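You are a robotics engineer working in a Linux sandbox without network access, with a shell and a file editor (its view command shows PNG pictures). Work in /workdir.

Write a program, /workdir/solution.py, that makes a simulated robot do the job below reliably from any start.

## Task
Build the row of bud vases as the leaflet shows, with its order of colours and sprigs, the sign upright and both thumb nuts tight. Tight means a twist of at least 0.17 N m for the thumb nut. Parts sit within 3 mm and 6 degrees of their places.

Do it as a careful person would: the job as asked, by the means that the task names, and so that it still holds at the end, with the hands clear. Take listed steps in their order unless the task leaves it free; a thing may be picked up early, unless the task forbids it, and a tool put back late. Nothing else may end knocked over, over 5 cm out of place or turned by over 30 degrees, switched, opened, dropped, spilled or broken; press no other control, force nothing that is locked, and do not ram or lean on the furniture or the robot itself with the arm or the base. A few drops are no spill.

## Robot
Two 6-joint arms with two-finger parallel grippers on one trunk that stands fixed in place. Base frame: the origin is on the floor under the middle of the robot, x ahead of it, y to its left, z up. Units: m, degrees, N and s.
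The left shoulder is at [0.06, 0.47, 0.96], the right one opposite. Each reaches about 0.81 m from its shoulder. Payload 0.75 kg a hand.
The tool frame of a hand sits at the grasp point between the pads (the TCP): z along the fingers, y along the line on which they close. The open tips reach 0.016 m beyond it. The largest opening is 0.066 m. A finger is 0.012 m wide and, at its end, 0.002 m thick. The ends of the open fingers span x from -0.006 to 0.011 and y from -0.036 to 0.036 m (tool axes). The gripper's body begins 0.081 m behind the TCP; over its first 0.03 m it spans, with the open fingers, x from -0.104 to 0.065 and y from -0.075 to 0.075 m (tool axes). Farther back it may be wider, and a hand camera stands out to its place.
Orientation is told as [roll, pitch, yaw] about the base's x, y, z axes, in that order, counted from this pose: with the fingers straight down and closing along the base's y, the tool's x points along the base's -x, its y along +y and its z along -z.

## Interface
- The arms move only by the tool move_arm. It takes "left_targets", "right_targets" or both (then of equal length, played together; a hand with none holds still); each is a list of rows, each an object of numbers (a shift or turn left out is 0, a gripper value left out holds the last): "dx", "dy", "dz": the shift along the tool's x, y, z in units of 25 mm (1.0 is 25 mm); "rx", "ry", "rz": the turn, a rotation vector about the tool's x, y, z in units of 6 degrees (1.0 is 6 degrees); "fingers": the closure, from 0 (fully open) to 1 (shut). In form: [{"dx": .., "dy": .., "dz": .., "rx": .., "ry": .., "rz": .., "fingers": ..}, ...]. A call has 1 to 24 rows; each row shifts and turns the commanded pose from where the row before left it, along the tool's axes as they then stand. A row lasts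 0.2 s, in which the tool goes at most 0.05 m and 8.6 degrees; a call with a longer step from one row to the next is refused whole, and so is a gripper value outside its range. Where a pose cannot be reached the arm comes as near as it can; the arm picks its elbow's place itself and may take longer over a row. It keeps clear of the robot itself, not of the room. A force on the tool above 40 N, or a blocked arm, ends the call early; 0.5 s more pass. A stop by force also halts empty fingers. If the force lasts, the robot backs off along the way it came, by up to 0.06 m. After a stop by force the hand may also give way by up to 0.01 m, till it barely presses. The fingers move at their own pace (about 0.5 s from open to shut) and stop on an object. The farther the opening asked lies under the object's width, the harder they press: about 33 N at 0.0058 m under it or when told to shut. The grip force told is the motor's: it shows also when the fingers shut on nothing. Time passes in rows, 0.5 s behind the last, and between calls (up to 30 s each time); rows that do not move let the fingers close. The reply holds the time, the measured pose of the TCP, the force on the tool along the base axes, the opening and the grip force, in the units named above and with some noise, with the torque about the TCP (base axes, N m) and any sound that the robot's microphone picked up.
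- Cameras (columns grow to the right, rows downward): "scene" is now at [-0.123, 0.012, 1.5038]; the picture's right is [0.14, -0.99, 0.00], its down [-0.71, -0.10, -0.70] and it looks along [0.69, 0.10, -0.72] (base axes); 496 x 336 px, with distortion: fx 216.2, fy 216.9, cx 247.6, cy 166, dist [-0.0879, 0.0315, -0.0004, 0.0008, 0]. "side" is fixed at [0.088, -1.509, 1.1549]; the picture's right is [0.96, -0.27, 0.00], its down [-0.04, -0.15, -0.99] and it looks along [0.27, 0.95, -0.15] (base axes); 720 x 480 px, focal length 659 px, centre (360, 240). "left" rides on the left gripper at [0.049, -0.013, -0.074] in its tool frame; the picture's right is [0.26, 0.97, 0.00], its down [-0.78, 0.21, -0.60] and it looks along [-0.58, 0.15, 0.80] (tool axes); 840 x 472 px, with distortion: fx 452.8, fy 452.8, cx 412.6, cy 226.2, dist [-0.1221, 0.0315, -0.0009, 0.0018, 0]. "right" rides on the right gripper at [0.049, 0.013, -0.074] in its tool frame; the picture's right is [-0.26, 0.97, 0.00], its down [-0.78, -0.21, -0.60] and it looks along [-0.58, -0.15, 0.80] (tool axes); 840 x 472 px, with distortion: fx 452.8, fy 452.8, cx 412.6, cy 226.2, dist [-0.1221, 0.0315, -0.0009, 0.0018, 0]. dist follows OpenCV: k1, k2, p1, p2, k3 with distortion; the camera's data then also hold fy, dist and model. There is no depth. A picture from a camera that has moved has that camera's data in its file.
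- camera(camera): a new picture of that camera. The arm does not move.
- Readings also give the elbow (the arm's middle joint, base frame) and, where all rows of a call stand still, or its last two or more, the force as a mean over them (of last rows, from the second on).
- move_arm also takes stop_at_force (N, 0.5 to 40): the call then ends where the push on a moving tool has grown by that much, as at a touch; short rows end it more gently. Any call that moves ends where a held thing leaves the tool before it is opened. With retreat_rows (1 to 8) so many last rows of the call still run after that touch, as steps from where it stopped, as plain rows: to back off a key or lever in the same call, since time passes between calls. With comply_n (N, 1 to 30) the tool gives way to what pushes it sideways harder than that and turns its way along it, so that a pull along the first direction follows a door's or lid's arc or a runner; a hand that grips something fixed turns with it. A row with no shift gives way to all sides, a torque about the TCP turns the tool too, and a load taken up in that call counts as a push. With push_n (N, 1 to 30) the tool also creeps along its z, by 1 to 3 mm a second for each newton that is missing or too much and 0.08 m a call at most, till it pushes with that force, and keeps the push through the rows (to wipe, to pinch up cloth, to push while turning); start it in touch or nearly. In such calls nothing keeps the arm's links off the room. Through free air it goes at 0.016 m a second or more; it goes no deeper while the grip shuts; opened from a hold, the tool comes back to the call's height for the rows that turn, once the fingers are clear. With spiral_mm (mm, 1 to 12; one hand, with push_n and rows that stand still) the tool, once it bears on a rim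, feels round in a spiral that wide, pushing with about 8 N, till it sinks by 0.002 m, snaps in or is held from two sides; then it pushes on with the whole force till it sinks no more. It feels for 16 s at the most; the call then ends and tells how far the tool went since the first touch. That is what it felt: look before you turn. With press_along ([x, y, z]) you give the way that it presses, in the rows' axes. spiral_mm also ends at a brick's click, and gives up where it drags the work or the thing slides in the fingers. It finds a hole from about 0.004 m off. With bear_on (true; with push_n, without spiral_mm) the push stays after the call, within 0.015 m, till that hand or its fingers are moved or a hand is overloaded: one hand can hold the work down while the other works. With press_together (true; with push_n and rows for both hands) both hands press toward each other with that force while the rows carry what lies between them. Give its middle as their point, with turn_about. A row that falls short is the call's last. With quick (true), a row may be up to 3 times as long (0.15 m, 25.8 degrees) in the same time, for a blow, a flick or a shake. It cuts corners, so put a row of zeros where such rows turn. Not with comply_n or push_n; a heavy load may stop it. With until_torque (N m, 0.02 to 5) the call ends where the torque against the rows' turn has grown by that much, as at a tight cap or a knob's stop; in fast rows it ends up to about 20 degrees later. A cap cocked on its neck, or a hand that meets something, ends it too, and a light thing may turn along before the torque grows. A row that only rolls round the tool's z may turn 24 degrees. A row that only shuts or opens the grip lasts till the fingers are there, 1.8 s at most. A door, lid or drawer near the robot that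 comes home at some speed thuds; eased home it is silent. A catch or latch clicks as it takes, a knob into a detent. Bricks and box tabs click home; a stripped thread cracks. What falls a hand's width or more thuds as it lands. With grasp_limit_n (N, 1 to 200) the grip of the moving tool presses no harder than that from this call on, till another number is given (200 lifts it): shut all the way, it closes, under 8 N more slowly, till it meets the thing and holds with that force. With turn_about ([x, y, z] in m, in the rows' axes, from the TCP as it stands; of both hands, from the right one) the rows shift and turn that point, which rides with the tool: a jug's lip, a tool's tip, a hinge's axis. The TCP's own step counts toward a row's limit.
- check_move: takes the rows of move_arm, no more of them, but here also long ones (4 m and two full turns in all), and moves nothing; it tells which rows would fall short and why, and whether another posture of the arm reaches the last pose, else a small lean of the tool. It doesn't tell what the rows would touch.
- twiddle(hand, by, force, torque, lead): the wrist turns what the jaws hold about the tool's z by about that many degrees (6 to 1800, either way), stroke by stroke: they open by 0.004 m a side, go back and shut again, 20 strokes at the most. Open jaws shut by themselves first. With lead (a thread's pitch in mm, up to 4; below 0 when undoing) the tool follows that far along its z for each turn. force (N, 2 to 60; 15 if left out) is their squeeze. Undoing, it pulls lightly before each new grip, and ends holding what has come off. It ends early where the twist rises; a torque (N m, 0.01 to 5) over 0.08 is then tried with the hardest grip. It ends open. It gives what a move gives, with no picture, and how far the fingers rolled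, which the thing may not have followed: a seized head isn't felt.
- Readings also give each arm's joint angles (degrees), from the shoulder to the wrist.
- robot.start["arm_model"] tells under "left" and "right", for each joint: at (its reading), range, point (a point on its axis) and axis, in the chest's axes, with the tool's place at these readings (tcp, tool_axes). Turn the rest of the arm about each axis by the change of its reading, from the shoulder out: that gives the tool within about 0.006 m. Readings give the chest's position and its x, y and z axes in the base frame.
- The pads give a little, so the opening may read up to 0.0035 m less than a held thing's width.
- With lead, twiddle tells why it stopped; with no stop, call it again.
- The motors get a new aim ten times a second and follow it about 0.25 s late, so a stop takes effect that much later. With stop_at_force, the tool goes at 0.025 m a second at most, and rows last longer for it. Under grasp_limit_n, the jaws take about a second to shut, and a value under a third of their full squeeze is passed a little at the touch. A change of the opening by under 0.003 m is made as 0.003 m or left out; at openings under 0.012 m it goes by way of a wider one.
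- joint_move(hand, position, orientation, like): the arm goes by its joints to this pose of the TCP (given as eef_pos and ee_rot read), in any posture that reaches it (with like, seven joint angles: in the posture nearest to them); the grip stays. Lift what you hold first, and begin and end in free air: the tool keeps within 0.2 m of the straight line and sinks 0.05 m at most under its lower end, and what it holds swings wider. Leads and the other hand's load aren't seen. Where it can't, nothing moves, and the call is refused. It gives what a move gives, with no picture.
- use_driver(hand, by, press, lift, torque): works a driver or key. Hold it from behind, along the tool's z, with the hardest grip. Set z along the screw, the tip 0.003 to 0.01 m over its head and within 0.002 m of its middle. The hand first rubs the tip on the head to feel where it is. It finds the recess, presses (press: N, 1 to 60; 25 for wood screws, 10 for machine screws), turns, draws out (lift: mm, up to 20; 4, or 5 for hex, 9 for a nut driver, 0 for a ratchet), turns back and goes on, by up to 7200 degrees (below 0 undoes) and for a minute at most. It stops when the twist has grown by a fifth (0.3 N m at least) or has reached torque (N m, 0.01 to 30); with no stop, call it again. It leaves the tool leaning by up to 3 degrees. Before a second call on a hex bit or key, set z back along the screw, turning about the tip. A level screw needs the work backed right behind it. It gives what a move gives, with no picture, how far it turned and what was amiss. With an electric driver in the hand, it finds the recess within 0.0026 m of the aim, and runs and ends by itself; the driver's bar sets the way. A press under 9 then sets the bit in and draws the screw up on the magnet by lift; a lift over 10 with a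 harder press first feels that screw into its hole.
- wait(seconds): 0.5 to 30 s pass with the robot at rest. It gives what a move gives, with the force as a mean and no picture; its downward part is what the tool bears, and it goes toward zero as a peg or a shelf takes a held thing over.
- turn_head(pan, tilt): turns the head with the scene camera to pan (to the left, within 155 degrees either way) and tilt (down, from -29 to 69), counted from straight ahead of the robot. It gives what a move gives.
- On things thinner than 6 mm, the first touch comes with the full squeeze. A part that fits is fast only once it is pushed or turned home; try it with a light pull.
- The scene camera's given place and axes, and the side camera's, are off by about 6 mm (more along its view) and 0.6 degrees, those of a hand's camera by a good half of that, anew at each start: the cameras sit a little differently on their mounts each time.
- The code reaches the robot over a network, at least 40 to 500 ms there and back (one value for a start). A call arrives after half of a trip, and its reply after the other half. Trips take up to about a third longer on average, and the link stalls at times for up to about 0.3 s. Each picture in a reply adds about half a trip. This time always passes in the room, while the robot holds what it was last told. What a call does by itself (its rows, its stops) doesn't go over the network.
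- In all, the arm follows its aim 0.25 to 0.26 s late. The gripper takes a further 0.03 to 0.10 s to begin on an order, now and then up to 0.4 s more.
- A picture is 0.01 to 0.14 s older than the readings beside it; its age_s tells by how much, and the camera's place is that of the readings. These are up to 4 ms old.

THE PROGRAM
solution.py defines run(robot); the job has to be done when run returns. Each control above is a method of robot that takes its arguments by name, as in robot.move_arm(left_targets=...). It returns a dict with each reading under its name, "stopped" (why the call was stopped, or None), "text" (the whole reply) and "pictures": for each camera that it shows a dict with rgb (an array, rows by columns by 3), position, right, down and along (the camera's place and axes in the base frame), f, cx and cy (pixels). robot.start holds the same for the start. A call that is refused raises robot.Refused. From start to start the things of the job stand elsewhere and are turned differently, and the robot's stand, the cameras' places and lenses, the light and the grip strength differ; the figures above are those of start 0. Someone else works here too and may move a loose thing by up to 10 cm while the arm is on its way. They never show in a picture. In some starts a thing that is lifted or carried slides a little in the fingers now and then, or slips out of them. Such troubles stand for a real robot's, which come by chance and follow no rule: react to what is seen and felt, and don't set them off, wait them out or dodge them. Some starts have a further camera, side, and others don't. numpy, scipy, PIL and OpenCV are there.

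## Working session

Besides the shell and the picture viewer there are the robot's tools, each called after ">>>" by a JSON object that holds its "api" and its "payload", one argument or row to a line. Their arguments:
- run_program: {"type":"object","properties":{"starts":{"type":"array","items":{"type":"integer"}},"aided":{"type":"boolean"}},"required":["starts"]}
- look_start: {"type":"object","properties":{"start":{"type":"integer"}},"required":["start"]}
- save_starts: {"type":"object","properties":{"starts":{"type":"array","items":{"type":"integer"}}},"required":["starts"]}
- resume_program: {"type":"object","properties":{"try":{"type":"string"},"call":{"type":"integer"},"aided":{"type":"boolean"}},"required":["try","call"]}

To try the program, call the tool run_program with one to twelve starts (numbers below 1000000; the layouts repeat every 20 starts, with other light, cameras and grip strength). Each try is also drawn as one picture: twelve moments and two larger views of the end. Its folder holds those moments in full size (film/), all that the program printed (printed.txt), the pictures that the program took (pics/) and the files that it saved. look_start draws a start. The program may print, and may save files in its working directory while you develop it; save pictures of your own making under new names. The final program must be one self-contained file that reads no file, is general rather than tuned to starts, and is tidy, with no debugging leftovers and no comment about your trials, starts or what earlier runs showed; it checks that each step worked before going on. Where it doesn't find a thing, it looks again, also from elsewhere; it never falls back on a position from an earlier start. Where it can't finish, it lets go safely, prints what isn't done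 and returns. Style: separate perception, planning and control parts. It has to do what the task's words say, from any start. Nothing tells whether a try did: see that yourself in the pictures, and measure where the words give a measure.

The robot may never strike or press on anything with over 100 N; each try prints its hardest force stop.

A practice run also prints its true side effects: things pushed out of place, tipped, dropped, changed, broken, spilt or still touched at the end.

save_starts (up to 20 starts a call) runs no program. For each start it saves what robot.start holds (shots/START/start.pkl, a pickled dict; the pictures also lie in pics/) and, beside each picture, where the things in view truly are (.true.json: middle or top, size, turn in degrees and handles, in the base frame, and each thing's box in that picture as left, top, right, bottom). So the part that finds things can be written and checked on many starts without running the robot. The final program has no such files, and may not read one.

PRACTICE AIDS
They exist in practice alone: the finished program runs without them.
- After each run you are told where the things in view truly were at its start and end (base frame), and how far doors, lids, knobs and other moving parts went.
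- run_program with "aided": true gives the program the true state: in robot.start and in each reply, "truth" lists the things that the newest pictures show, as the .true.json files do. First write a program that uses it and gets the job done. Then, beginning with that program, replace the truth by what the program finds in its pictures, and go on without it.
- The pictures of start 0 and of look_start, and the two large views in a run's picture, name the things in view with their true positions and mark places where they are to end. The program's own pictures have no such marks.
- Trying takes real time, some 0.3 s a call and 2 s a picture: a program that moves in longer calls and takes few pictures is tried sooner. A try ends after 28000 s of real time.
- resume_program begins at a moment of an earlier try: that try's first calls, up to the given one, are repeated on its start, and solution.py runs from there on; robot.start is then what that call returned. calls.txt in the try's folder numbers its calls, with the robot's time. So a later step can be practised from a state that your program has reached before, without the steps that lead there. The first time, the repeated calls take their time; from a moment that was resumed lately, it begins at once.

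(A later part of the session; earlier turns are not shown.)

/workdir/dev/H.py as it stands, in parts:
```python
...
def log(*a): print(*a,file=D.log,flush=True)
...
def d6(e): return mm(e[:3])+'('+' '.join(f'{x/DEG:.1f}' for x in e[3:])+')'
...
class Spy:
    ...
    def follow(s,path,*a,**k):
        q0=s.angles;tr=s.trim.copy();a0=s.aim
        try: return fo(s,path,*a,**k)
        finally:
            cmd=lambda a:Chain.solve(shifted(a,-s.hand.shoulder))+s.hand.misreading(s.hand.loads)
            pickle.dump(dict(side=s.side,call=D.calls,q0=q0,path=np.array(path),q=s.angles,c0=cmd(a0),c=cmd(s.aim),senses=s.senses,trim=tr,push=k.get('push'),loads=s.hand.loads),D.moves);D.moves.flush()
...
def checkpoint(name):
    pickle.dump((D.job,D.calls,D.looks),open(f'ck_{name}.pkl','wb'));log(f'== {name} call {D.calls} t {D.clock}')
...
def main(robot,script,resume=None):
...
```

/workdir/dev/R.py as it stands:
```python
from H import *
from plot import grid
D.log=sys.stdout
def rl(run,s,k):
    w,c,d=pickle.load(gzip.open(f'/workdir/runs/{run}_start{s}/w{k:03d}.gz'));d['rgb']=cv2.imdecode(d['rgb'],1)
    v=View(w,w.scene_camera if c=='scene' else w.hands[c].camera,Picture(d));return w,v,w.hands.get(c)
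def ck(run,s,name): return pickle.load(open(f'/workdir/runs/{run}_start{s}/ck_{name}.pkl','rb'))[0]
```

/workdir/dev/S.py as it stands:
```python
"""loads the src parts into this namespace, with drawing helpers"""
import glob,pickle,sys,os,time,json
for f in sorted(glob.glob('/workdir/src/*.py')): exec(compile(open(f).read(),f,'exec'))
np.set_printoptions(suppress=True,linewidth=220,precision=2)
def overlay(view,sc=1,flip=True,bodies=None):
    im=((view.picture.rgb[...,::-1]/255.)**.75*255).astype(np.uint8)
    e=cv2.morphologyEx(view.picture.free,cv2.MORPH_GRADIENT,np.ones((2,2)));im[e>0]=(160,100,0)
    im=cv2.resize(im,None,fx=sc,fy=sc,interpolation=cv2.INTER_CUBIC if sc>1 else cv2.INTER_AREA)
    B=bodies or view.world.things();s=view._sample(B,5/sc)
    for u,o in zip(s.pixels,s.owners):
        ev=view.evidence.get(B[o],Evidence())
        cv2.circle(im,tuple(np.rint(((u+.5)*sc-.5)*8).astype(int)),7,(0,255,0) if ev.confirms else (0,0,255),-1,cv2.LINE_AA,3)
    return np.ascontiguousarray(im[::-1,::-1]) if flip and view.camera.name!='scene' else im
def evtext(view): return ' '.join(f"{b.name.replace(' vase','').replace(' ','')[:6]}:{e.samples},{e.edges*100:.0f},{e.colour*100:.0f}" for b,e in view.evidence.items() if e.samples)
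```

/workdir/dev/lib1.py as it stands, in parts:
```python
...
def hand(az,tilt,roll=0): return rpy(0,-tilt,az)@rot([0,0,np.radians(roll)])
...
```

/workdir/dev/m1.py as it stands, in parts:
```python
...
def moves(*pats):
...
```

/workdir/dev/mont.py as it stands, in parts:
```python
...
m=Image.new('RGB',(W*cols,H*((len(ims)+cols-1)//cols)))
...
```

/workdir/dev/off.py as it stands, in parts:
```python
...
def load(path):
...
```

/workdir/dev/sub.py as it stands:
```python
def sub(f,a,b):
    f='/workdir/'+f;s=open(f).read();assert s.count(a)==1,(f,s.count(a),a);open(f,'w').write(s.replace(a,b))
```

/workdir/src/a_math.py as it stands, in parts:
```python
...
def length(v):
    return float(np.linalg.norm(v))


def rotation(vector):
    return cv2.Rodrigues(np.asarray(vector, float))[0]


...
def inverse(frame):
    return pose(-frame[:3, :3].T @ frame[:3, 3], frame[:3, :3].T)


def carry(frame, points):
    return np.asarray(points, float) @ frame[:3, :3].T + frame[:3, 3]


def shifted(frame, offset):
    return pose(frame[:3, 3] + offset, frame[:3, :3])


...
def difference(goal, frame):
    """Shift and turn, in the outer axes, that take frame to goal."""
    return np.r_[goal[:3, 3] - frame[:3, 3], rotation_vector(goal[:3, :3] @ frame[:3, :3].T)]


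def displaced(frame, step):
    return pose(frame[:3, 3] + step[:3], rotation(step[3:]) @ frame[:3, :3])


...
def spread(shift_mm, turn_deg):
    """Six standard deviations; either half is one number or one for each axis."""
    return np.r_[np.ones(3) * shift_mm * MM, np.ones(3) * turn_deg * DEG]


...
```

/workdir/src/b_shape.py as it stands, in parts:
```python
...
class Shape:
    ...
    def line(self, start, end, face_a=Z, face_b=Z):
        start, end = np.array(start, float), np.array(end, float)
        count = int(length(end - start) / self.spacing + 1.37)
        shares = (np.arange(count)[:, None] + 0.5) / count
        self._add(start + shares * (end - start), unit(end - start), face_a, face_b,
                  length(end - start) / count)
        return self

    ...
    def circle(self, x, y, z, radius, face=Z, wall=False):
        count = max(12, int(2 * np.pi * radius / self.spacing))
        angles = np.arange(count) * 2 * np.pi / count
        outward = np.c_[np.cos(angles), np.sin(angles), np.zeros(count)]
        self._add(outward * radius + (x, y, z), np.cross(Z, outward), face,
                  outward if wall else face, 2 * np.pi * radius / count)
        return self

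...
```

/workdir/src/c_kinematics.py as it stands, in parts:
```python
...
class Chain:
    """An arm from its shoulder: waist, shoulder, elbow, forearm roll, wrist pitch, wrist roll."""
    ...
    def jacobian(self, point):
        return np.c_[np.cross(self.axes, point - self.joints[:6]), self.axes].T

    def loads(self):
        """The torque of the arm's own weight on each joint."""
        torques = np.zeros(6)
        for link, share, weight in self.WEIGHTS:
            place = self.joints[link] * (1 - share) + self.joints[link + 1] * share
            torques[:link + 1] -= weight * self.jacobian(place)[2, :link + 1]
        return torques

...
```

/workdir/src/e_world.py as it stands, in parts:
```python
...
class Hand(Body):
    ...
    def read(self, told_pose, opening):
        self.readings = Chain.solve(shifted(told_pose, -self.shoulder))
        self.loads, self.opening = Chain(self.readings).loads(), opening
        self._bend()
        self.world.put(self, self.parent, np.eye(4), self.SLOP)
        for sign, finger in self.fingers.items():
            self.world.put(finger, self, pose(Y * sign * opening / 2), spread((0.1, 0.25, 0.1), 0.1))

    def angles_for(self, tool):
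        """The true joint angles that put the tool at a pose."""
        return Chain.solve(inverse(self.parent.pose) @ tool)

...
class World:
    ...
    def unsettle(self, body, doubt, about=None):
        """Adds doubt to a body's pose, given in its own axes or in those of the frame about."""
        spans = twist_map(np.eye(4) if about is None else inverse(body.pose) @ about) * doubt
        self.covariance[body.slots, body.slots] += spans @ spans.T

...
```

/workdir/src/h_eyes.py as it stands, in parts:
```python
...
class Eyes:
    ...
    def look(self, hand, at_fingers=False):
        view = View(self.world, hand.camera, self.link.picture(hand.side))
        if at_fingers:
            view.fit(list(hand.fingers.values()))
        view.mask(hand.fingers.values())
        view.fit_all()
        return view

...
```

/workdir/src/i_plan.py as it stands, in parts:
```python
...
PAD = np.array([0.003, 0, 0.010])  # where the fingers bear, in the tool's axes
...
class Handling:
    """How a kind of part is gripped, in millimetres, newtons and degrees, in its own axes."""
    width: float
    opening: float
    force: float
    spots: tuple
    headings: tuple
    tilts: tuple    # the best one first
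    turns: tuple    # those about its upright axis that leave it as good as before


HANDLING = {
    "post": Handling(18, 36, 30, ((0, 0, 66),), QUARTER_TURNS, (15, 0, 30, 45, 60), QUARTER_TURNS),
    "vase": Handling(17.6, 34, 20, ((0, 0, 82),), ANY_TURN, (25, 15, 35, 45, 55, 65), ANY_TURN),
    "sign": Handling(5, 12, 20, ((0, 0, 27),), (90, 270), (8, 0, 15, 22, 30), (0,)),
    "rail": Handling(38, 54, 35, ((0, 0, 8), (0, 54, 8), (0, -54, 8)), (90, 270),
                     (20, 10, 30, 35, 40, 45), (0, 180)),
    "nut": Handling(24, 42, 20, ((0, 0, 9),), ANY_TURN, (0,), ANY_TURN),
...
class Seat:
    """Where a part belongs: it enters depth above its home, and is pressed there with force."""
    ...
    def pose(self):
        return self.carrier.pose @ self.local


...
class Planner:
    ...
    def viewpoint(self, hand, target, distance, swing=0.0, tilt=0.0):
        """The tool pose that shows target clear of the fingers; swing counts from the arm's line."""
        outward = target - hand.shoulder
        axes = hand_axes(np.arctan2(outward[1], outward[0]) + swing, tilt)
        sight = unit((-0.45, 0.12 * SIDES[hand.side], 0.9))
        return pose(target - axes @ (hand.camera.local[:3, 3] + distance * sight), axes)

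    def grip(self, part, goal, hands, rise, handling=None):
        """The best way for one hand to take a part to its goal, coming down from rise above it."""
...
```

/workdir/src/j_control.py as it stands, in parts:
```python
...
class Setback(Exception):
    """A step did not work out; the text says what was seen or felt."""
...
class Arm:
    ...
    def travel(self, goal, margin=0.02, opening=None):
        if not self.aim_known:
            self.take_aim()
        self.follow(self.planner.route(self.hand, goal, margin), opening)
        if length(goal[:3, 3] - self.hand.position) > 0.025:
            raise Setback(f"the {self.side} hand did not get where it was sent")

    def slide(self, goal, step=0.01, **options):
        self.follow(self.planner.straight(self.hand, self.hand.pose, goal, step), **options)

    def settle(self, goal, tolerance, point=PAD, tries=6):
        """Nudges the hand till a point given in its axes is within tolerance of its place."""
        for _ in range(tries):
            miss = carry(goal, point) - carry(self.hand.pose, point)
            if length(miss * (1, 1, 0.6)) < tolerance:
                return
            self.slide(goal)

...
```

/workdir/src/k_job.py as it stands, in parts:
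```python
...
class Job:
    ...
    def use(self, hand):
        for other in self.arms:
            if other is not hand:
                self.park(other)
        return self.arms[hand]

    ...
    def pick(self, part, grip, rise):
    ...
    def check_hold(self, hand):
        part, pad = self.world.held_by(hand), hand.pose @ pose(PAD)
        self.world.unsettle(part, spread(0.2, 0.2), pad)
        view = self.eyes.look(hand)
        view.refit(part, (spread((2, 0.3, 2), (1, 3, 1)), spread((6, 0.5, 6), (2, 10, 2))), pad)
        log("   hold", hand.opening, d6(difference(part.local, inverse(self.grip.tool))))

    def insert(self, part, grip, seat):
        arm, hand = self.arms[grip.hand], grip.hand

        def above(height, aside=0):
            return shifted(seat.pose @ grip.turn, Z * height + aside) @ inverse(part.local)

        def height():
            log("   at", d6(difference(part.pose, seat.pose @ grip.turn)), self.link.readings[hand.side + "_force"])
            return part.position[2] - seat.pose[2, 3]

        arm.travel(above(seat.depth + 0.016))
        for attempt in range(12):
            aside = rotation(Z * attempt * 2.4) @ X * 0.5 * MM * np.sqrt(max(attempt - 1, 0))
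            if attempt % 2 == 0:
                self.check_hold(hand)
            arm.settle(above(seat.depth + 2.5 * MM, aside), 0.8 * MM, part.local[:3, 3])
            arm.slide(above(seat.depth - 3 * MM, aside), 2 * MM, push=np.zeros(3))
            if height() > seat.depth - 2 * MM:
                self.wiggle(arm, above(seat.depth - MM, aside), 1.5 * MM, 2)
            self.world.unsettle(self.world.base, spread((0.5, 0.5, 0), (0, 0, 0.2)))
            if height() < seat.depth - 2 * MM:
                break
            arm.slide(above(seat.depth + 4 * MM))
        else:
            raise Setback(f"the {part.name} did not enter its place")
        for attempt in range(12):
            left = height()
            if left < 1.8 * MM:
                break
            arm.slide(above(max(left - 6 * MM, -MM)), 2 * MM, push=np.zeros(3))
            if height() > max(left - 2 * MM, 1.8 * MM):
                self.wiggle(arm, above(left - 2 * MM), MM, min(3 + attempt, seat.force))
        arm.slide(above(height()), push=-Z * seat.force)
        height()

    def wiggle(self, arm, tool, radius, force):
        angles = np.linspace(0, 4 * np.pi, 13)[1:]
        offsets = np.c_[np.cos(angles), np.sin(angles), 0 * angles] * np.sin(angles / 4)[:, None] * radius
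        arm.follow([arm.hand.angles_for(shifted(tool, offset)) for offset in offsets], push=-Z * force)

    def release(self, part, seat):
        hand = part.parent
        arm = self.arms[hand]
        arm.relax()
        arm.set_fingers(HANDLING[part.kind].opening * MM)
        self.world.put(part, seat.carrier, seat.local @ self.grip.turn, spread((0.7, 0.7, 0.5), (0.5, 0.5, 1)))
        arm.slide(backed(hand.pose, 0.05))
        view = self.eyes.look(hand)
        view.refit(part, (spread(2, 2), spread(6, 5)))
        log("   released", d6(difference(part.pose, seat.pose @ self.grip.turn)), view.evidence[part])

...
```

```bash
cd /workdir; cat runs/010_start3/log.txt | uniq | cut -c1-160; cat dev/mont.py; ls runs/010_start3/v*.jpg
```

```text
sign left tilt 0 (-0.0 -3.0 37.0)
  v66 #335 l 
  v67 #338 l 
  v68 #340 l 
   hold 0.0048 (0.3 -0.3 -0.4)(-0.1 0.6 -0.3)
  v69 #342 l 
   hold 0.0048 (0.5 -0.9 -0.7)(0.5 0.9 -0.3)
  v70 #345 l 
   hold 0.0048 (0.5 -0.8 -0.9)(0.6 1.1 -0.3)
   at (-0.9 -0.8 6.2)(-0.0 0.2 0.1) [-12.0, 14.5, 2.4]
   at (-1.1 -1.0 2.3)(-0.1 0.0 0.0) [-8.9, 10.2, 4.1]
   at (-1.1 -1.0 2.1)(-0.1 0.0 -0.1) [-8.4, 8.9, 6.5]
   at (-0.5 -1.4 1.3)(0.1 0.1 -0.1) [7.8, -11.4, -2.2]
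   at (-0.5 -1.4 1.4)(0.1 0.1 0.0) [5.4, -8.5, -0.9]
  v71 #360 l sign:71,82,21 post:36,76,10
   released (-1.1 -0.0 -0.1)(0.0 -0.3 -0.3) Evidence(samples=71, edges=0.8190886608816453, colour=0.2142239835846167)
== sign call 360 t 763.4
40.0 (0.0 58.1 17.6)
  v72 #363 l 
  v73 #366 l 
  v74 #373 l 
   hold 0.0372 (-0.2 -0.8 -1.1)(0.4 -0.1 0.0)
  v75 #375 l 
   hold 0.0372 (-0.3 -0.8 -1.0)(0.4 -0.1 -0.0)
== rail call 375 t 790.4
  v76 #378 l 
   hold 0.0372 (-0.3 -0.8 -0.9)(0.5 -0.0 -0.0)
== over call 378 t 800.2
end call 378 t 800.2
import sys
from PIL import Image, ImageDraw
# usage: mont.py out cols scale rot files...
out,cols,sc,rot=sys.argv[1],int(sys.argv[2]),float(sys.argv[3]),int(sys.argv[4])
fs=sys.argv[5:]
ims=[Image.open(f).convert('RGB').rotate(rot,expand=True) for f in fs]
ims=[i.resize((int(i.width*sc),int(i.height*sc)),Image.LANCZOS) for i in ims]
W=max(i.width for i in ims);H=max(i.height for i in ims)
m=Image.new('RGB',(W*cols,H*((len(ims)+cols-1)//cols)))
for k,i in enumerate(ims):
    ImageDraw.Draw(i).text((2,2),fs[k].split('/')[-1],fill=(255,0,255))
    m.paste(i,(k%cols*W,k//cols*H))
m.save(out)
runs/010_start3/v066.jpg
runs/010_start3/v067.jpg
runs/010_start3/v068.jpg
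runs/010_start3/v069.jpg
runs/010_start3/v070.jpg
runs/010_start3/v071.jpg
runs/010_start3/v072.jpg
runs/010_start3/v073.jpg
runs/010_start3/v074.jpg
runs/010_start3/v075.jpg
runs/010_start3/v076.jpg
```

```bash
cd /workdir; cat > dev/mv.sh <<'E'
#!/bin/bash
# mv.sh run start scale cols k...
r=$1;s=$2;sc=$3;c=$4;shift 4
python3 /workdir/dev/mont.py /workdir/dev/m.png $c $sc 0 $(for k in "$@"; do printf "/workdir/runs/${r}_start${s}/v%03d.jpg " $k; done)
E
chmod +x dev/mv.sh; dev/mv.sh 010 3 .8 2 66 70 71 72 75 76
```

```text
(no output)
```

View /workdir/dev/m.png

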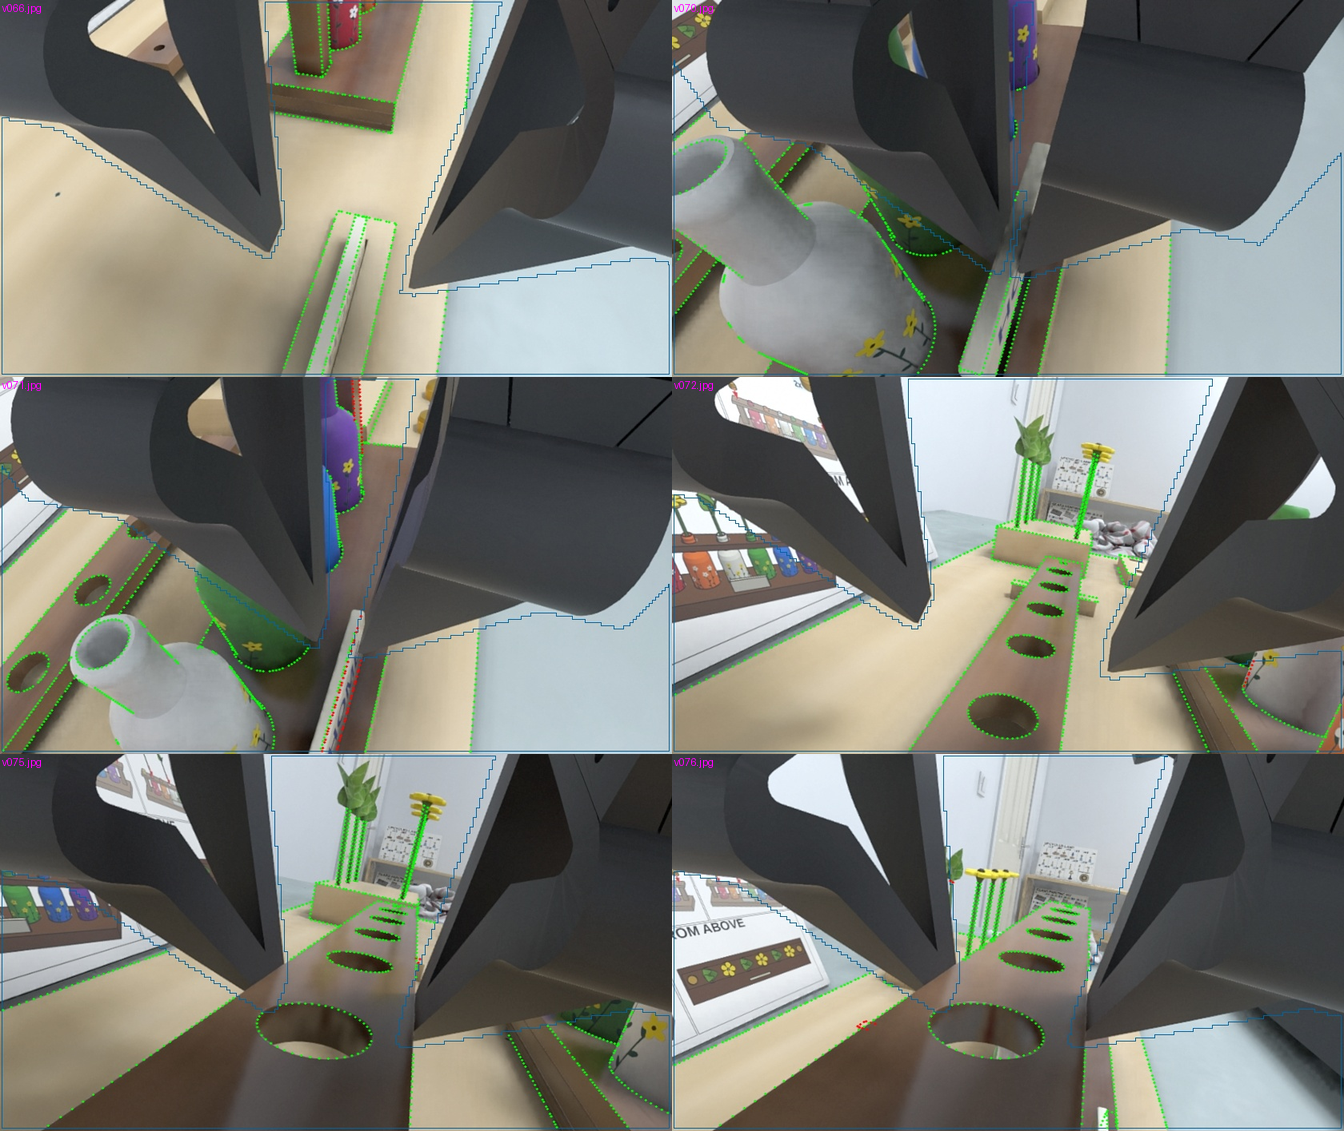

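```bash
cd /workdir
python3 - <<'E'
import sys;sys.path.insert(0,'dev')
from sub import sub
s=open('src/k_job.py').read()
a=s.index('    def insert(');b=s.index('    def release(')
new='''    def insert(self, part, grip, seat):
        arm, feet = self.arms[grip.hand], np.array(HANDLING[part.kind].feet) * MM

        def above(height, aside=0):
            return shifted(seat.pose @ grip.turn, Z * height + aside) @ inverse(part.local)

        def height():
            log("   at", *map(mm, carry(part.pose, feet) - carry(seat.pose @ grip.turn, feet)))
            return (carry(part.pose, feet) - carry(seat.pose @ grip.turn, feet))[:, 2].max()

        def lower(aside):
            stalls = 0
            while (left := height()) > 1.8 * MM and stalls < 2:
                stride = 5.5 * MM if left > seat.depth - 15 * MM else 20 * MM
                goal = max(left - stride, -MM)
                arm.slide(above(goal, aside), stride / 2.5, push=np.zeros(3))
                if height() > max(goal + 2 * MM, 1.8 * MM):
                    self.wiggle(arm, above(height() - MM, aside), feet, (1.3 + 0.7 * stalls) * MM, 2 + stalls)
                stalls = stalls + 1 if height() > left - MM else 0
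            return stalls < 2

        arm.travel(above(seat.depth + 0.016))
        self.check_hold(grip.hand)
        for attempt in range(10):
            aside = rotation(Z * attempt * 2.4) @ X * 0.5 * MM * np.sqrt(max(attempt - 1, 0))
            arm.settle(above(seat.depth + 2.5 * MM, aside), 0.8 * MM, carry(part.local, feet))
            if lower(aside):
                arm.slide(above(height()), push=-Z * seat.force)
            self.world.unsettle(self.world.base, spread((0.5, 0.5, 0), (0, 0, 0.2)))
            self.check_hold(grip.hand)
            if height() < 2.2 * MM:
                return
            arm.slide(above(seat.depth + 4 * MM), 5 * MM, push=np.zeros(3))
        raise Setback(f"the {part.name} did not enter its place")

    def wiggle(self, arm, tool, feet, radius, force):
        path, reach = [], np.abs(feet).max()
        for angle in np.linspace(0, 4 * np.pi, 13)[1:]:
            turn = 0.7 * np.sin(1.5 * angle) / reach if reach else 0
            step = np.array([np.cos(angle), np.sin(angle), 0, 0, 0, turn]) * np.sin(angle / 4) * radius
            path.append(arm.hand.angles_for(displaced(tool, step)))
        arm.follow(path, push=-Z * force)

'''
open('src/k_job.py','w').write(s[:a]+new+s[b:])
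sub('src/j_control.py','''    def settle(self, goal, tolerance, point=PAD, tries=6):
        """Nudges the hand till a point given in its axes is within tolerance of its place."""
        for _ in range(tries):
            miss = carry(goal, point) - carry(self.hand.pose, point)
            if length(miss * (1, 1, 0.6)) < tolerance:
''','''    def settle(self, goal, tolerance, points=(PAD,), tries=6):
        """Nudges the hand till points given in its axes are within tolerance of their places."""
        for _ in range(tries):
            misses = carry(goal, points) - carry(self.hand.pose, points)
            if np.linalg.norm(misses * (1, 1, 0.6), axis=1).max() < tolerance:
''')
sub('src/i_plan.py','''that leave it as good as before
''','''that leave it as good as before
    feet: tuple = ((0, 0, 0),)
''')
sub('src/i_plan.py','(8, 0, 15, 22, 30), (0,))','(8, 0, 15, 22, 30), (0,),\n                     ((0, 33, 0), (0, -33, 0)))')
sub('src/i_plan.py','(0, 180))','(0, 180), ((0, 177, 0), (0, -177, 0)))')
E
cat > solution.py <<'E'
import sys; sys.path.insert(0,'/workdir/dev')
from H import *
def seat(c,x,y,z,d,f,lean=0): return Seat(c,pose(np.array([x,y,z])*MM,rotation(-Y*lean*DEG)),d*MM,f)
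def script(j):
    w=j.world;L=w.hands['left'];a=j.arms[L];R=w.hands['right'];b=j.arms[R]
    s=seat(w.base,ROW_X,0,88.5,20.5,5)
    j.insert(w.rail,j.grip,s);j.release(w.rail,s)
    j.use(R)
    for t,d,sw,tl in ((w.base.at(-31,0,35),.16,35,30),(w.base.at(12,-177,100),.14,0,50),(w.nuts[0].at(0,0,8),.13,0,30)):
        b.travel(j.planner.viewpoint(R,t[:3,3],d,sw*DEG,tl*DEG),opening=.06)
        w.unsettle(w.sign,spread(1,(1,3,1)));j.eyes.look(R)
        log('sign',d6(difference(w.sign.local,pose((-.031,0,.015)))),'rail',d6(difference(w.rail.local,s.local)))
    checkpoint('railed')
    n=w.nuts[0];s=seat(w.posts[1],0,0,99,1,2)
    j.grip=g=j.planner.grip(n,s.pose,[R],.03);j.pick(n,g,.03)
    b.travel(shifted(s.pose@g.turn,Z*.02)@inverse(n.local));j.check_hold(R);checkpoint('nut')
def run(robot): main(robot,script,('010','over'))
E
```

```text
(no output)
```

>>> {"api": "resume_program", "payload": {
  "try": "010_start3",
  "call": 378
}}

```text
start 3: the program ran to its end; ended at 848 s after 22 calls; force stops 0; side effects: vr rail is still touched; picture: runs/011_start3/film.png
truly, at the start (base frame, m): vase stand base middle [0.457, 0.022, 0.761], turned -90.0 degrees; square post middle [0.492, -0.243, 0.799], turned -90.0 degrees; square post middle [0.492, -0.323, 0.799], turned -90.0 degrees; red bud vase middle [0.582, 0.277, 0.796], turned -90.0 degrees; money plant sprig middle [0.656, -0.235, 0.835], turned -90.0 degrees; orange bud vase middle [0.497, 0.277, 0.796], turned -40.0 degrees; yellow silk flower middle [0.58, -0.231, 0.824], turned -90.0 degrees; white bud vase middle [0.582, 0.342, 0.796], turned 10.0 degrees; money plant sprig middle [0.656, -0.295, 0.835], turned -90.0 degrees; green bud vase middle [0.497, 0.407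, 0.796], turned 60.0 degrees; yellow silk flower middle [0.58, -0.291, 0.824], turned -90.0 degrees; blue bud vase middle [0.582, 0.407, 0.796], turned 110.0 degrees; money plant sprig middle [0.656, -0.355, 0.835], turned -90.0 degrees; purple bud vase middle [0.497, 0.342, 0.796], turned 160.0 degrees; yellow silk flower middle [0.58, -0.351, 0.824], turned -90.0 degrees; neck rail middle [0.587, 0.022, 0.768], turned -90.0 degrees
truly, at the end (base frame, m): vase stand base middle [0.458, 0.022, 0.761], turned -90.0 degrees; square post middle [0.47, 0.203, 0.805], turned 90.0 degrees; square post middle [0.473, -0.151, 0.805], turned -90.0 degrees; red bud vase middle [0.471, 0.162, 0.812], turned -131.0 degrees; money plant sprig middle [0.656, -0.235, 0.835], turned -90.0 degrees; orange bud vase middle [0.471, 0.107, 0.812], turned -57.0 degrees; yellow silk flower middle [0.58, -0.23, 0.824], turned -90.0 degrees; white bud vase middle [0.472, 0.053, 0.813], turned -37.0 degrees; money plant sprig middle [0.656, -0.295, 0.835], turned -90.0 degrees; green bud vase middle [0.472, -0.001, 0.813], turned 51.0 degrees; yellow silk flower middle [0.58, -0.29, 0.824], turned -90.0 degrees; blue bud vase middle [0.472, -0.055, 0.813], turned 81.0 degrees; money plant sprig middle [0.656, -0.355, 0.835], turned -90.0 degrees; purple bud vase middle [0.472, -0.108, 0.813], turned -172.0 degrees; yellow silk flower middle [0.58, -0.35, 0.824], turned -90.0 degrees; neck rail middle [0.474, 0.031, 0.845], turned -90.0 degrees
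EXC
```

```bash
cd /workdir; cat runs/011_start3/log.txt | uniq | cut -c1-200; grep move_arm runs/011_start3/text.txt | sed 's/ | left_grip.*//' | cut -c1-220; tail -1 runs/011_start3/text.txt | cut -c1-300
```

```text
  v77 #380 l 
   hold 0.0372 (-0.3 -0.8 -0.9)(0.5 -0.0 -0.0)
   at (-2.1 0.8 21.3) (-3.9 0.8 20.1)
   at (-1.6 1.0 15.5) (-2.8 1.0 14.2)
   at (-0.9 0.8 9.7) (-1.7 0.8 8.9)
   at (-1.4 1.1 3.4) (-1.6 1.1 2.4)
   at (-0.1 -0.0 0.7) (0.9 0.0 1.6)
  v78 #392 l 
   hold 0.0372 (-0.4 -0.8 -1.0)(0.5 -0.2 -0.1)
   at (1.2 -0.4 1.0) (1.6 -0.4 -0.0)
  v79 #396 l 
   released (0.5 -0.3 0.5)(0.1 0.1 -0.1) Evidence(samples=218, edges=0.8017660929387473, colour=0.5809240735725935)
Traceback (most recent call last):
  File "/workdir/dev/H.py", line 61, in main
    script(D.job)
    ~~~~~~^^^^^^^
  File "solution.py", line 10, in script
    b.travel(j.planner.viewpoint(R,t[:3,3],d,sw*DEG,tl*DEG),opening=.06)
    ~~~~~~~~^^^^^^^^^^^^^^^^^^^^^^^^^^^^^^^^^^^^^^^^^^^^^^^^^^^^^^^^^^^^
  File "/workdir/src/j_control.py", line 73, in travel
    raise Setback(f"the {self.side} hand did not get where it was sent")
S.Setback: the right hand did not get where it was sent

end call 400 t 847.8
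379 move_arm clock: 802.7 | left_eef_pos: [0.467, 0.0742, 0.8864] | left_ee_rot: [2.9, -38.3, -94.7] | left_force: [10.7, -8.1, -4.0] | left_mean force: [9.64, -7.0, -4.13] | left_wrist_torque: [0.04, 0.01, -0.04]
381 move_arm clock: 805.9 | left_eef_pos: [0.4654, 0.0759, 0.8677] | left_ee_rot: [2.1, -38.1, -94.0] | left_force: [1.1, -2.0, 3.3] | left_wrist_torque: [0.14, 0.09, -0.04]
382 move_arm clock: 807.4 | left_eef_pos: [0.4654, 0.0769, 0.8687] | left_ee_rot: [2.2, -38.0, -94.1] | left_force: [7.9, -6.1, -5.6] | left_wrist_torque: [0.04, -0.01, -0.1]
383 move_arm clock: 808.8 | left_eef_pos: [0.4667, 0.077, 0.8721] | left_ee_rot: [2.7, -38.3, -94.2] | left_force: [9.7, -6.3, -4.1] | left_wrist_torque: [-0.05, -0.08, 0.01]
384 move_arm clock: 810.1 | left_eef_pos: [0.4653, 0.0764, 0.8727] | left_ee_rot: [2.3, -38.2, -93.7] | left_force: [3.4, -2.0, -5.1] | left_wrist_torque: [-0.01, -0.07, 0.06]
385 move_arm clock: 811.5 | left_eef_pos: [0.47, 0.074, 0.8765] | left_ee_rot: [3.5, -38.6, -94.3] | left_force: [-4.0, 2.7, 1.3] | left_wrist_torque: [0.17, 0.08, -0.05]
386 move_arm clock: 812.8 | left_eef_pos: [0.4633, 0.0771, 0.8696] | left_ee_rot: [2.0, -38.1, -94.1] | left_force: [2.1, -2.4, 2.2] | left_wrist_torque: [-0.03, 0.02, 0.16]
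387 move_arm clock: 814.6 | left_eef_pos: [0.4639, 0.0772, 0.8638] | left_ee_rot: [2.1, -38.1, -94.1] | left_force: [-2.2, 0.7, 3.0] | left_wrist_torque: [0.13, 0.08, -0.05]
388 move_arm clock: 816.3 | left_eef_pos: [0.4646, 0.077, 0.8582] | left_ee_rot: [2.3, -38.2, -94.2] | left_force: [0.6, -0.8, 3.0] | left_wrist_torque: [0.14, 0.1, -0.08]
389 move_arm clock: 818.1 | left_eef_pos: [0.4643, 0.0772, 0.8519] | left_ee_rot: [2.1, -38.2, -94.0] | left_force: [-1.2, 0.8, 1.8] | left_wrist_torque: [0.18, 0.06, -0.06]
390 move_arm clock: 819.6 | left_eef_pos: [0.4658, 0.0761, 0.8499] | left_ee_rot: [2.7, -38.5, -94.2] | left_force: [0.0, 0.9, 5.7] | left_wrist_torque: [0.29, 0.18, -0.11]
391 move_arm clock: 821.0 | left_eef_pos: [0.4656, 0.076, 0.8497] | left_ee_rot: [2.1, -38.2, -94.0] | left_force: [-7.8, 6.4, 3.8] | left_wrist_torque: [-0.14, 0.03, 0.11]
393 move_arm clock: 823.8 | left_eef_pos: [0.4659, 0.0758, 0.851] | left_ee_rot: [2.2, -38.0, -94.6] | left_force: [-7.2, 4.9, -0.4] | left_wrist_torque: [-0.02, -0.11, 0.01]
394 move_arm clock: 825.4 | left_eef_pos: [0.4665, 0.0751, 0.8521] | left_ee_rot: [2.2, -38.3, -94.4] | left_force: [-0.4, 0.5, 0.1] | left_mean force: [-1.93, 1.17, -0.62] | left_wrist_torque: [0.12, 0.06, -0.05]
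395 move_arm clock: 827.6 | left_eef_pos: [0.4658, 0.1074, 0.8925] | left_ee_rot: [2.1, -38.4, -94.5] | left_force: [10.5, -6.0, -3.7] | left_wrist_torque: [-0.05, -0.08, 0.08]
397 move_arm clock: 835.0 | left_eef_pos: [0.3922, 0.4396, 1.0042] | left_ee_rot: [-5.7, -6.2, -27.2] | left_force: [8.4, -0.8, 1.2] | left_wrist_torque: [-0.08, -0.14, -0.1]
398 move_arm clock: 837.7 | left_eef_pos: [0.3214, 0.5199, 1.0247] | left_ee_rot: [2.8, 0.5, -2.2] | left_force: [5.8, -0.1, 1.6] | left_mean force: [6.7, 0.12, 2.29] | left_wrist_torque: [0.03, -0.09, 0.08]
399 move_arm clock: 843.8 | left_eef_pos: [0.3209, 0.5201, 1.0244] | left_ee_rot: [2.8, 0.5, -2.1] | left_force: [5.4, -0.8, -0.3] | left_wrist_torque: [0.04, -0.06, 0.02]
400 move_arm clock: 847.8 | left_eef_pos: [0.3207, 0.5203, 1.0243] | left_ee_rot: [2.8, 0.6, -2.1] | left_force: [4.1, 0.4, 0.4] | left_mean force: [4.06, -0.15, 0.93] | left_wrist_torque: [0.01, -0.09, 0.03]
400 move_arm clock: 847.8 | left_eef_pos: [0.3207, 0.5203, 1.0243] | left_ee_rot: [2.8, 0.6, -2.1] | left_force: [4.1, 0.4, 0.4] | left_mean force: [4.06, -0.15, 0.93] | left_wrist_torque: [0.01, -0.09, 0.03] | left_grip_width: 0.054 | left_grasp_force: 0.0 | left_joint angles: [-8.8, -17.2, 0.0, 11
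```

```bash
cd /workdir; tail -2 runs/011_start3/text.txt | sed 's/.*right_eef_pos/right_eef_pos/' | cut -c1-700; cat > dev/t8.py <<'E'
from R import *
f=open('/workdir/runs/011_start3/moves.pkl','rb');M=[]
try:
    while 1: M.append(pickle.load(f))
except EOFError: pass
m=M[-1];print(m['q0']/DEG);print(m['path'][::4]/DEG,m['path'][-1]/DEG);print(m['q']/DEG)
for m in M[:8]: print('want',(m['path'][-1]-m['q0'])/DEG,'miss',(m['path'][-1]-m['q'])/DEG,'lead',(m['c']-m['q'])/DEG)
print(M[0]['trim']/DEG,M[7]['trim']/DEG)
E
cd dev; python3 t8.py; python3 mont.py m.png 2 1 0 $(ls ../runs/011_start3/film/* | tail -2)
```

```text
right_eef_pos: [0.463, -0.2149, 0.9229] | right_ee_rot: [5.1, -19.2, 60.0] | right_force: [-9.1, -4.2, 0.7] | right_wrist_torque: [-0.07, 0.08, -0.04] | right_grip_width: 0.06 | right_grasp_force: 0.1 | right_joint angles: [26.2, 18.7, 0.0, 93.7, 18.0, 55.6, -43.3] | right_elbow: [0.197, -0.4031, 1.2251] | right joints allow a turn about the tool's z of: [220.0, -130.0] | chest position: [0.0001, 0.0003, 0.9601] | chest axes: [[1.0, 0.0, 0.0], [0.0, 1.0, 0.0], [0.0, 0.0, 1.0]] | head pan, tilt: [0.0, 48.0]
right_eef_pos: [0.4555, -0.0402, 0.8614] | right_ee_rot: [-5.5, -31.7, 88.4] | right_force: [-0.9, -14.5, 18.0] | right_mean force: [-2.43, -13.82, 18.36] | right_wrist_torque: [-0.18, -0.42, -0.19] | right_grip_width: 0.0606 | right_grasp_force: 2.1 | right_joint angles: [41.1, 36.7, 0.0, 79.8, 29.3, 40.6, -64.4] | right_elbow: [0.231, -0.321, 1.1649] | right joints allow a turn about the tool's z of: [240.0, -110.0] | chest position: [-0.0001, 0.0001, 0.9601] | chest axes: [[1.0, 0.0, 0.0002], [0.0, 1.0, 0.0002], [-0.0002, -0.0002, 1.0]] | head pan, tilt: [0.0, 48.0]
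[ -7.85 -18.49 117.03  -0.07  81.13  -7.62]
[[ -7.85 -18.49 117.03  -0.07  81.13  -7.62]
 [ -2.03 -12.07 113.03   3.41  76.7  -13.88]
 [  3.79  -5.64 109.04   6.9   72.27 -20.14]
 [  9.61   0.79 105.05  10.38  67.84 -26.4 ]
 [ 15.43   7.22 101.06  13.87  63.41 -32.65]
 [ 21.25  13.65  97.06  17.35  58.99 -38.91]
 [ 27.07  20.08  93.07  20.83  54.56 -45.17]
 [ 32.9   26.51  89.08  24.32  50.13 -51.43]
 [ 38.72  32.94  85.08  27.8   45.7  -57.68]
 [ 44.54  39.36  81.09  31.29  41.27 -63.94]] [ 44.54  39.36  81.09  31.29  41.27 -63.94]
[ 40.82  36.91  79.76  30.79  40.86 -64.  ]
want [ 0.08 -0.74  1.34 -0.51 -0.12  0.25] miss [ 0.1  -0.29  0.74 -0.13 -0.33 -0.  ] lead [ 0.04 -1.86 -0.62 -0.11 -0.29 -0.3 ]
want [ 0.05  0.62  1.96 -1.87 -1.86  2.24] miss [ 0.03 -0.56  0.26 -0.02 -0.19  0.05] lead [ 0.02 -0.45 -0.68 -0.03 -0.22 -0.25]
want [ 0.03 -0.56  0.26 -0.02 -0.19  0.05] miss [-0.03 -0.36  0.14 -0.2  -0.25  0.09] lead [-0.02 -2.18 -0.66 -0.22 -0.33 -0.19]
want [-0.03 -0.36  0.14 -0.2  -0.25  0.09] miss [-0.12  0.01  0.04  0.   -0.04 -0.05] lead [-0.13 -2.   -0.68 -0.06 -0.19 -0.29]
want [-0.12  0.01  0.04  0.   -0.04 -0.05] miss [ 0.05  0.17 -0.05 -0.2  -0.08  0.64] lead [-0.63 -1.84 -0.75 -0.27 -0.24 -0.08]
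want [ 0.05  0.17 -0.05 -0.2  -0.08  0.64] miss [ 0.03  0.03  0.8  -0.16  0.25  0.51] lead [-0.03 -0.19 -1.67 -0.28  0.08  0.35]
want [ 0.03  0.03  0.8  -0.16  0.25  0.51] miss [ 0.02 -0.05 -0.27  0.01 -0.34 -0.07] lead [-0.03 -0.25 -0.88 -0.14  0.07 -0.01]
want [ 0.02  0.64  0.03 -0.66 -1.02  0.91] miss [-0.01  0.06 -0.17 -0.17 -0.38  0.16] lead [-0.05 -0.17 -0.92 -0.33 -0.54  0.2 ]
[[-0.4   0.3  -1.67  0.27  0.18 -0.42]
 [-0.34  0.58 -1.19  0.29  0.43 -0.6 ]] [[-0.37 -0.04 -1.1   0.1  -0.04 -0.06]
 [-0.31  0.19 -0.6   0.18  0.25 -0.27]]
```

View /workdir/dev/m.png

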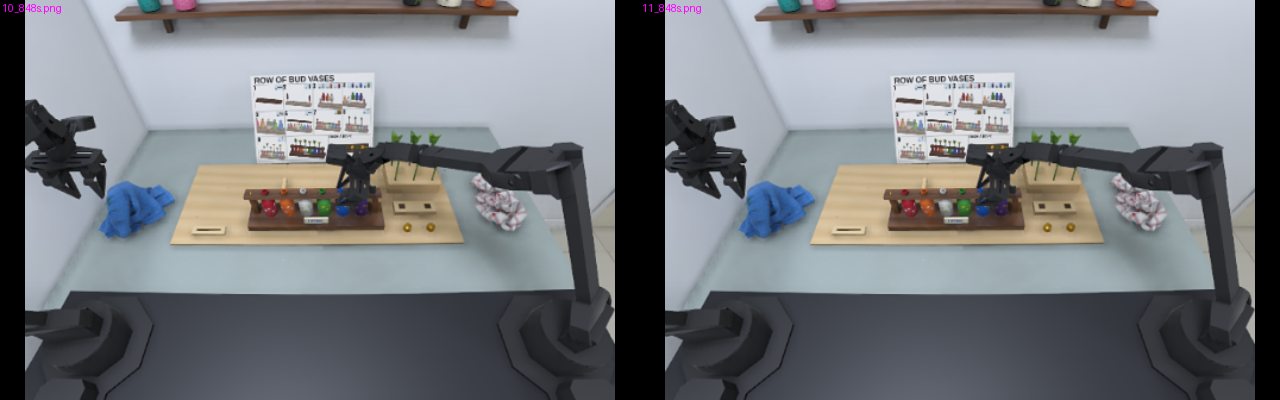

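```bash
cd /workdir; cat dev/plot.py; cat > dev/m2.py <<'E'
from R import *
from plot import *
def moves(*rs):
    M=[]
    for r in rs:
        f=open(f'/workdir/runs/{r}/moves.pkl','rb')
        try:
            while 1: M.append(pickle.load(f))
        except EOFError: pass
    return M
if __name__=='__main__':
  M=[m for m in moves('008_start3','010_start3','011_start3') if m['side']=='left' and m['push'] is None]
  print(len(M))
  W,H=1400,170;im=np.full((6*H,W,3),255,np.uint8)
  for j in range(6):
    lead=np.array([(m['c']-m['q'])[j] for m in M])/DEG;ld=np.array([m['loads'][j] for m in M]);s=np.array([2*m['senses'][j]-1 for m in M]);dq=np.array([(m['q']-m['q0'])[j] for m in M])/DEG
    ok=np.abs(dq)>.1
    A=np.c_[np.ones(len(M)),ld,s,s*np.abs(ld)];x=np.linalg.lstsq(A[ok],lead[ok],rcond=None)[0];r=lead-A@x
    print(j,x.round(3),r[ok].std().round(3),'small',r[ok&(np.abs(dq)<1.5)].std().round(3))
    for g in (-.5,0,.5): cv2.line(im,(0,int(j*H+H/2-g*100)),(W,int(j*H+H/2-g*100)),(200,200,200))
    for k in range(len(M)):
        cv2.circle(im,(int(5+k*(W-10)/len(M)),int(j*H+H/2-r[k]*100)),4 if abs(dq[k])>3 else 2,((0,0,255) if s[k]>0 else (255,0,0)) if ok[k] else (160,160,160),-1)
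  cv2.imwrite('m.png',im)
E
cd dev; python3 m2.py
```

```text
import numpy as np, cv2
COL=[(200,0,0),(0,0,220),(0,150,0),(0,140,220),(180,0,180),(120,120,0),(0,0,0)]
def panel(series,title='',W=480,H=260,dots=True,lines=True):
    im=np.full((H,W,3),255,np.uint8)
    xs=np.concatenate([np.asarray(s[0],float) for s in series]);ys=np.concatenate([np.asarray(s[1],float) for s in series])
    x0,x1,y0,y1=xs.min(),xs.max()+1e-9,ys.min(),ys.max()+1e-9
    f=lambda x,y:(int(45+(x-x0)/(x1-x0)*(W-55)),int(H-20-(y-y0)/(y1-y0)*(H-40)))
    for t in np.linspace(0,1,5):
        y=y0+t*(y1-y0);x=x0+t*(x1-x0)
        cv2.line(im,f(x0,y),f(x1,y),(225,225,225));cv2.putText(im,f'{y:.3g}',(0,f(x0,y)[1]+4),0,0.36,(0,0,0))
        cv2.line(im,f(x,y0),f(x,y1),(225,225,225));cv2.putText(im,f'{x:.3g}',(f(x,y0)[0]-15,H-5),0,0.36,(0,0,0))
    for k,(x,y) in enumerate(series):
        P=[f(a,b) for a,b in zip(x,y)]
        if lines: cv2.polylines(im,[np.array(P)],False,COL[k%7],1,cv2.LINE_AA)
        if dots:
            for p in P: cv2.circle(im,p,2,COL[k%7],-1)
    cv2.putText(im,title,(50,13),0,0.45,(0,0,0)); return im
def grid(ps,cols,out='/workdir/dev/m.png'):
    while len(ps)%cols: ps.append(np.full_like(ps[0],255))
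    cv2.imwrite(out,np.vstack([np.hstack(ps[i:i+cols]) for i in range(0,len(ps),cols)]))
139
0 [-0.17  0.    0.3   0.  ] 0.185 small 0.151
1 [-0.41 -0.08 -0.12  0.1 ] 0.299 small 0.337
2 [ 1.03 -0.45 -1.05  0.36] 0.616 small 0.585
3 [ 0.05 -0.36  0.05  0.25] 0.273 small 0.24
4 [-0.01 -0.63  0.06  0.21] 0.355 small 0.393
5 [0.01 0.   0.18 0.  ] 0.376 small 0.321
```

View /workdir/dev/m.png

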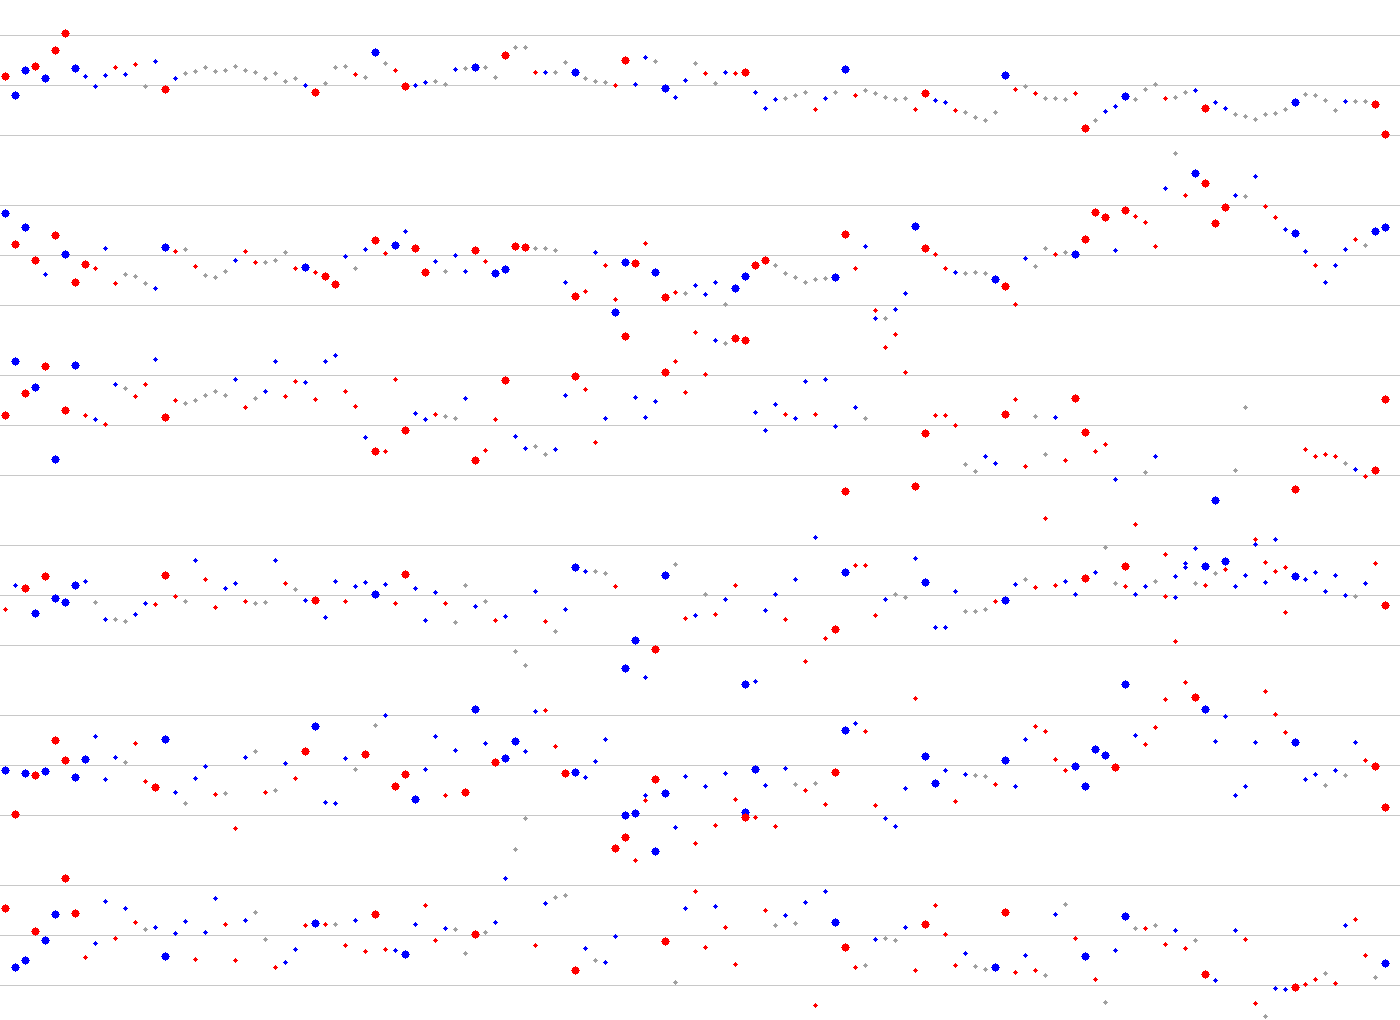

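```bash
cd /workdir; cat > dev/m3.py <<'E'
from m2 import *
import re
def texts(*rs):
    T={}
    for r in rs:
        for l in open(f'/workdir/runs/{r}/text.txt'):
            d={}
            for p in l.split(' | '):
                m=re.match(r'(.*?): (\[.*\]|[-\d.]+)$',p.strip())
                if m: d[m[1]]=np.array(json.loads(m[2]))
            T[int(l.split()[0])]=d
    return T
if __name__=='__main__':
  rs=('008_start3','010_start3','011_start3');T=texts(*rs)
  M=[m for m in moves(*rs) if m['side']=='left']
  tau=[]
  for m in M:
    t=T[m['call']];c=Chain(m['q']);tau.append(-np.r_[t['left_force'],t['left_wrist_torque']]@c.jacobian(c.tool[:3,3]))
  tau=np.array(tau);W,H=1400,170;im=np.full((6*H,W,3),255,np.uint8);Rr=[]
  for j in range(6):
    lead=np.array([(m['c']-m['q'])[j] for m in M])/DEG;ld=np.array([m['loads'][j] for m in M]);dq=np.array([np.abs(m['q']-m['q0']).max() for m in M])/DEG
    A=np.c_[ld,tau[:,j]];x=np.linalg.lstsq(np.diff(A,axis=0),np.diff(lead),rcond=None)[0];r=lead-A@x;r-=r[:5].mean();Rr.append(r)
    print(j,x.round(3),np.diff(r).std().round(3))
    for g in (-.5,0,.5): cv2.line(im,(0,int(j*H+H/2-g*60)),(W,int(j*H+H/2-g*60)),(200,200,200))
    for k in range(len(M)): cv2.circle(im,(int(5+k*(W-10)/len(M)),int(j*H+H/2-r[k]*60)),4 if dq[k]>8 else 2,COL[j],-1)
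  cv2.imwrite('m.png',im)
  Rr=np.array(Rr).T*DEG;E=np.array([Chain(m['q']).jacobian(Chain(m['q']).tool[:3,3])@r for m,r in zip(M,Rr)])/spread(1,1)
  d=np.diff(E,axis=0)[dq[1:]<8];print(d.std(0));print(np.corrcoef(d.T));print(np.corrcoef(np.diff(Rr,axis=0)[dq[1:]<8].T));print([np.corrcoef(d[1:,j],d[:-1,j])[0,1].round(2) for j in range(6)])
E
cd dev; python3 m3.py
```

```text
0 [0.   0.14] 0.327
1 [0.02 0.29] 0.768
2 [-0.26  0.13] 0.497
3 [-0.63  0.18] 0.295
4 [-0.5   0.03] 0.355
5 [0.  1.3] 0.372
[2.85 2.87 7.99 0.6  0.6  0.38]
[[ 1.    0.34  0.64 -0.53 -0.68  0.66]
 [ 0.34  1.   -0.19  0.42  0.19  0.69]
 [ 0.64 -0.19  1.   -0.9  -0.92  0.26]
 [-0.53  0.42 -0.9   1.    0.85 -0.12]
 [-0.68  0.19 -0.92  0.85  1.   -0.28]
 [ 0.66  0.69  0.26 -0.12 -0.28  1.  ]]
[[ 1.   -0.32  0.2   0.09 -0.05 -0.01]
 [-0.32  1.   -0.24  0.04  0.23  0.  ]
 [ 0.2  -0.24  1.   -0.16 -0.56  0.23]
 [ 0.09  0.04 -0.16  1.    0.2  -0.79]
 [-0.05  0.23 -0.56  0.2   1.   -0.15]
 [-0.01  0.    0.23 -0.79 -0.15  1.  ]]
[np.float64(-0.28), np.float64(-0.4), np.float64(-0.49), np.float64(-0.47), np.float64(-0.41), np.float64(-0.3)]
```

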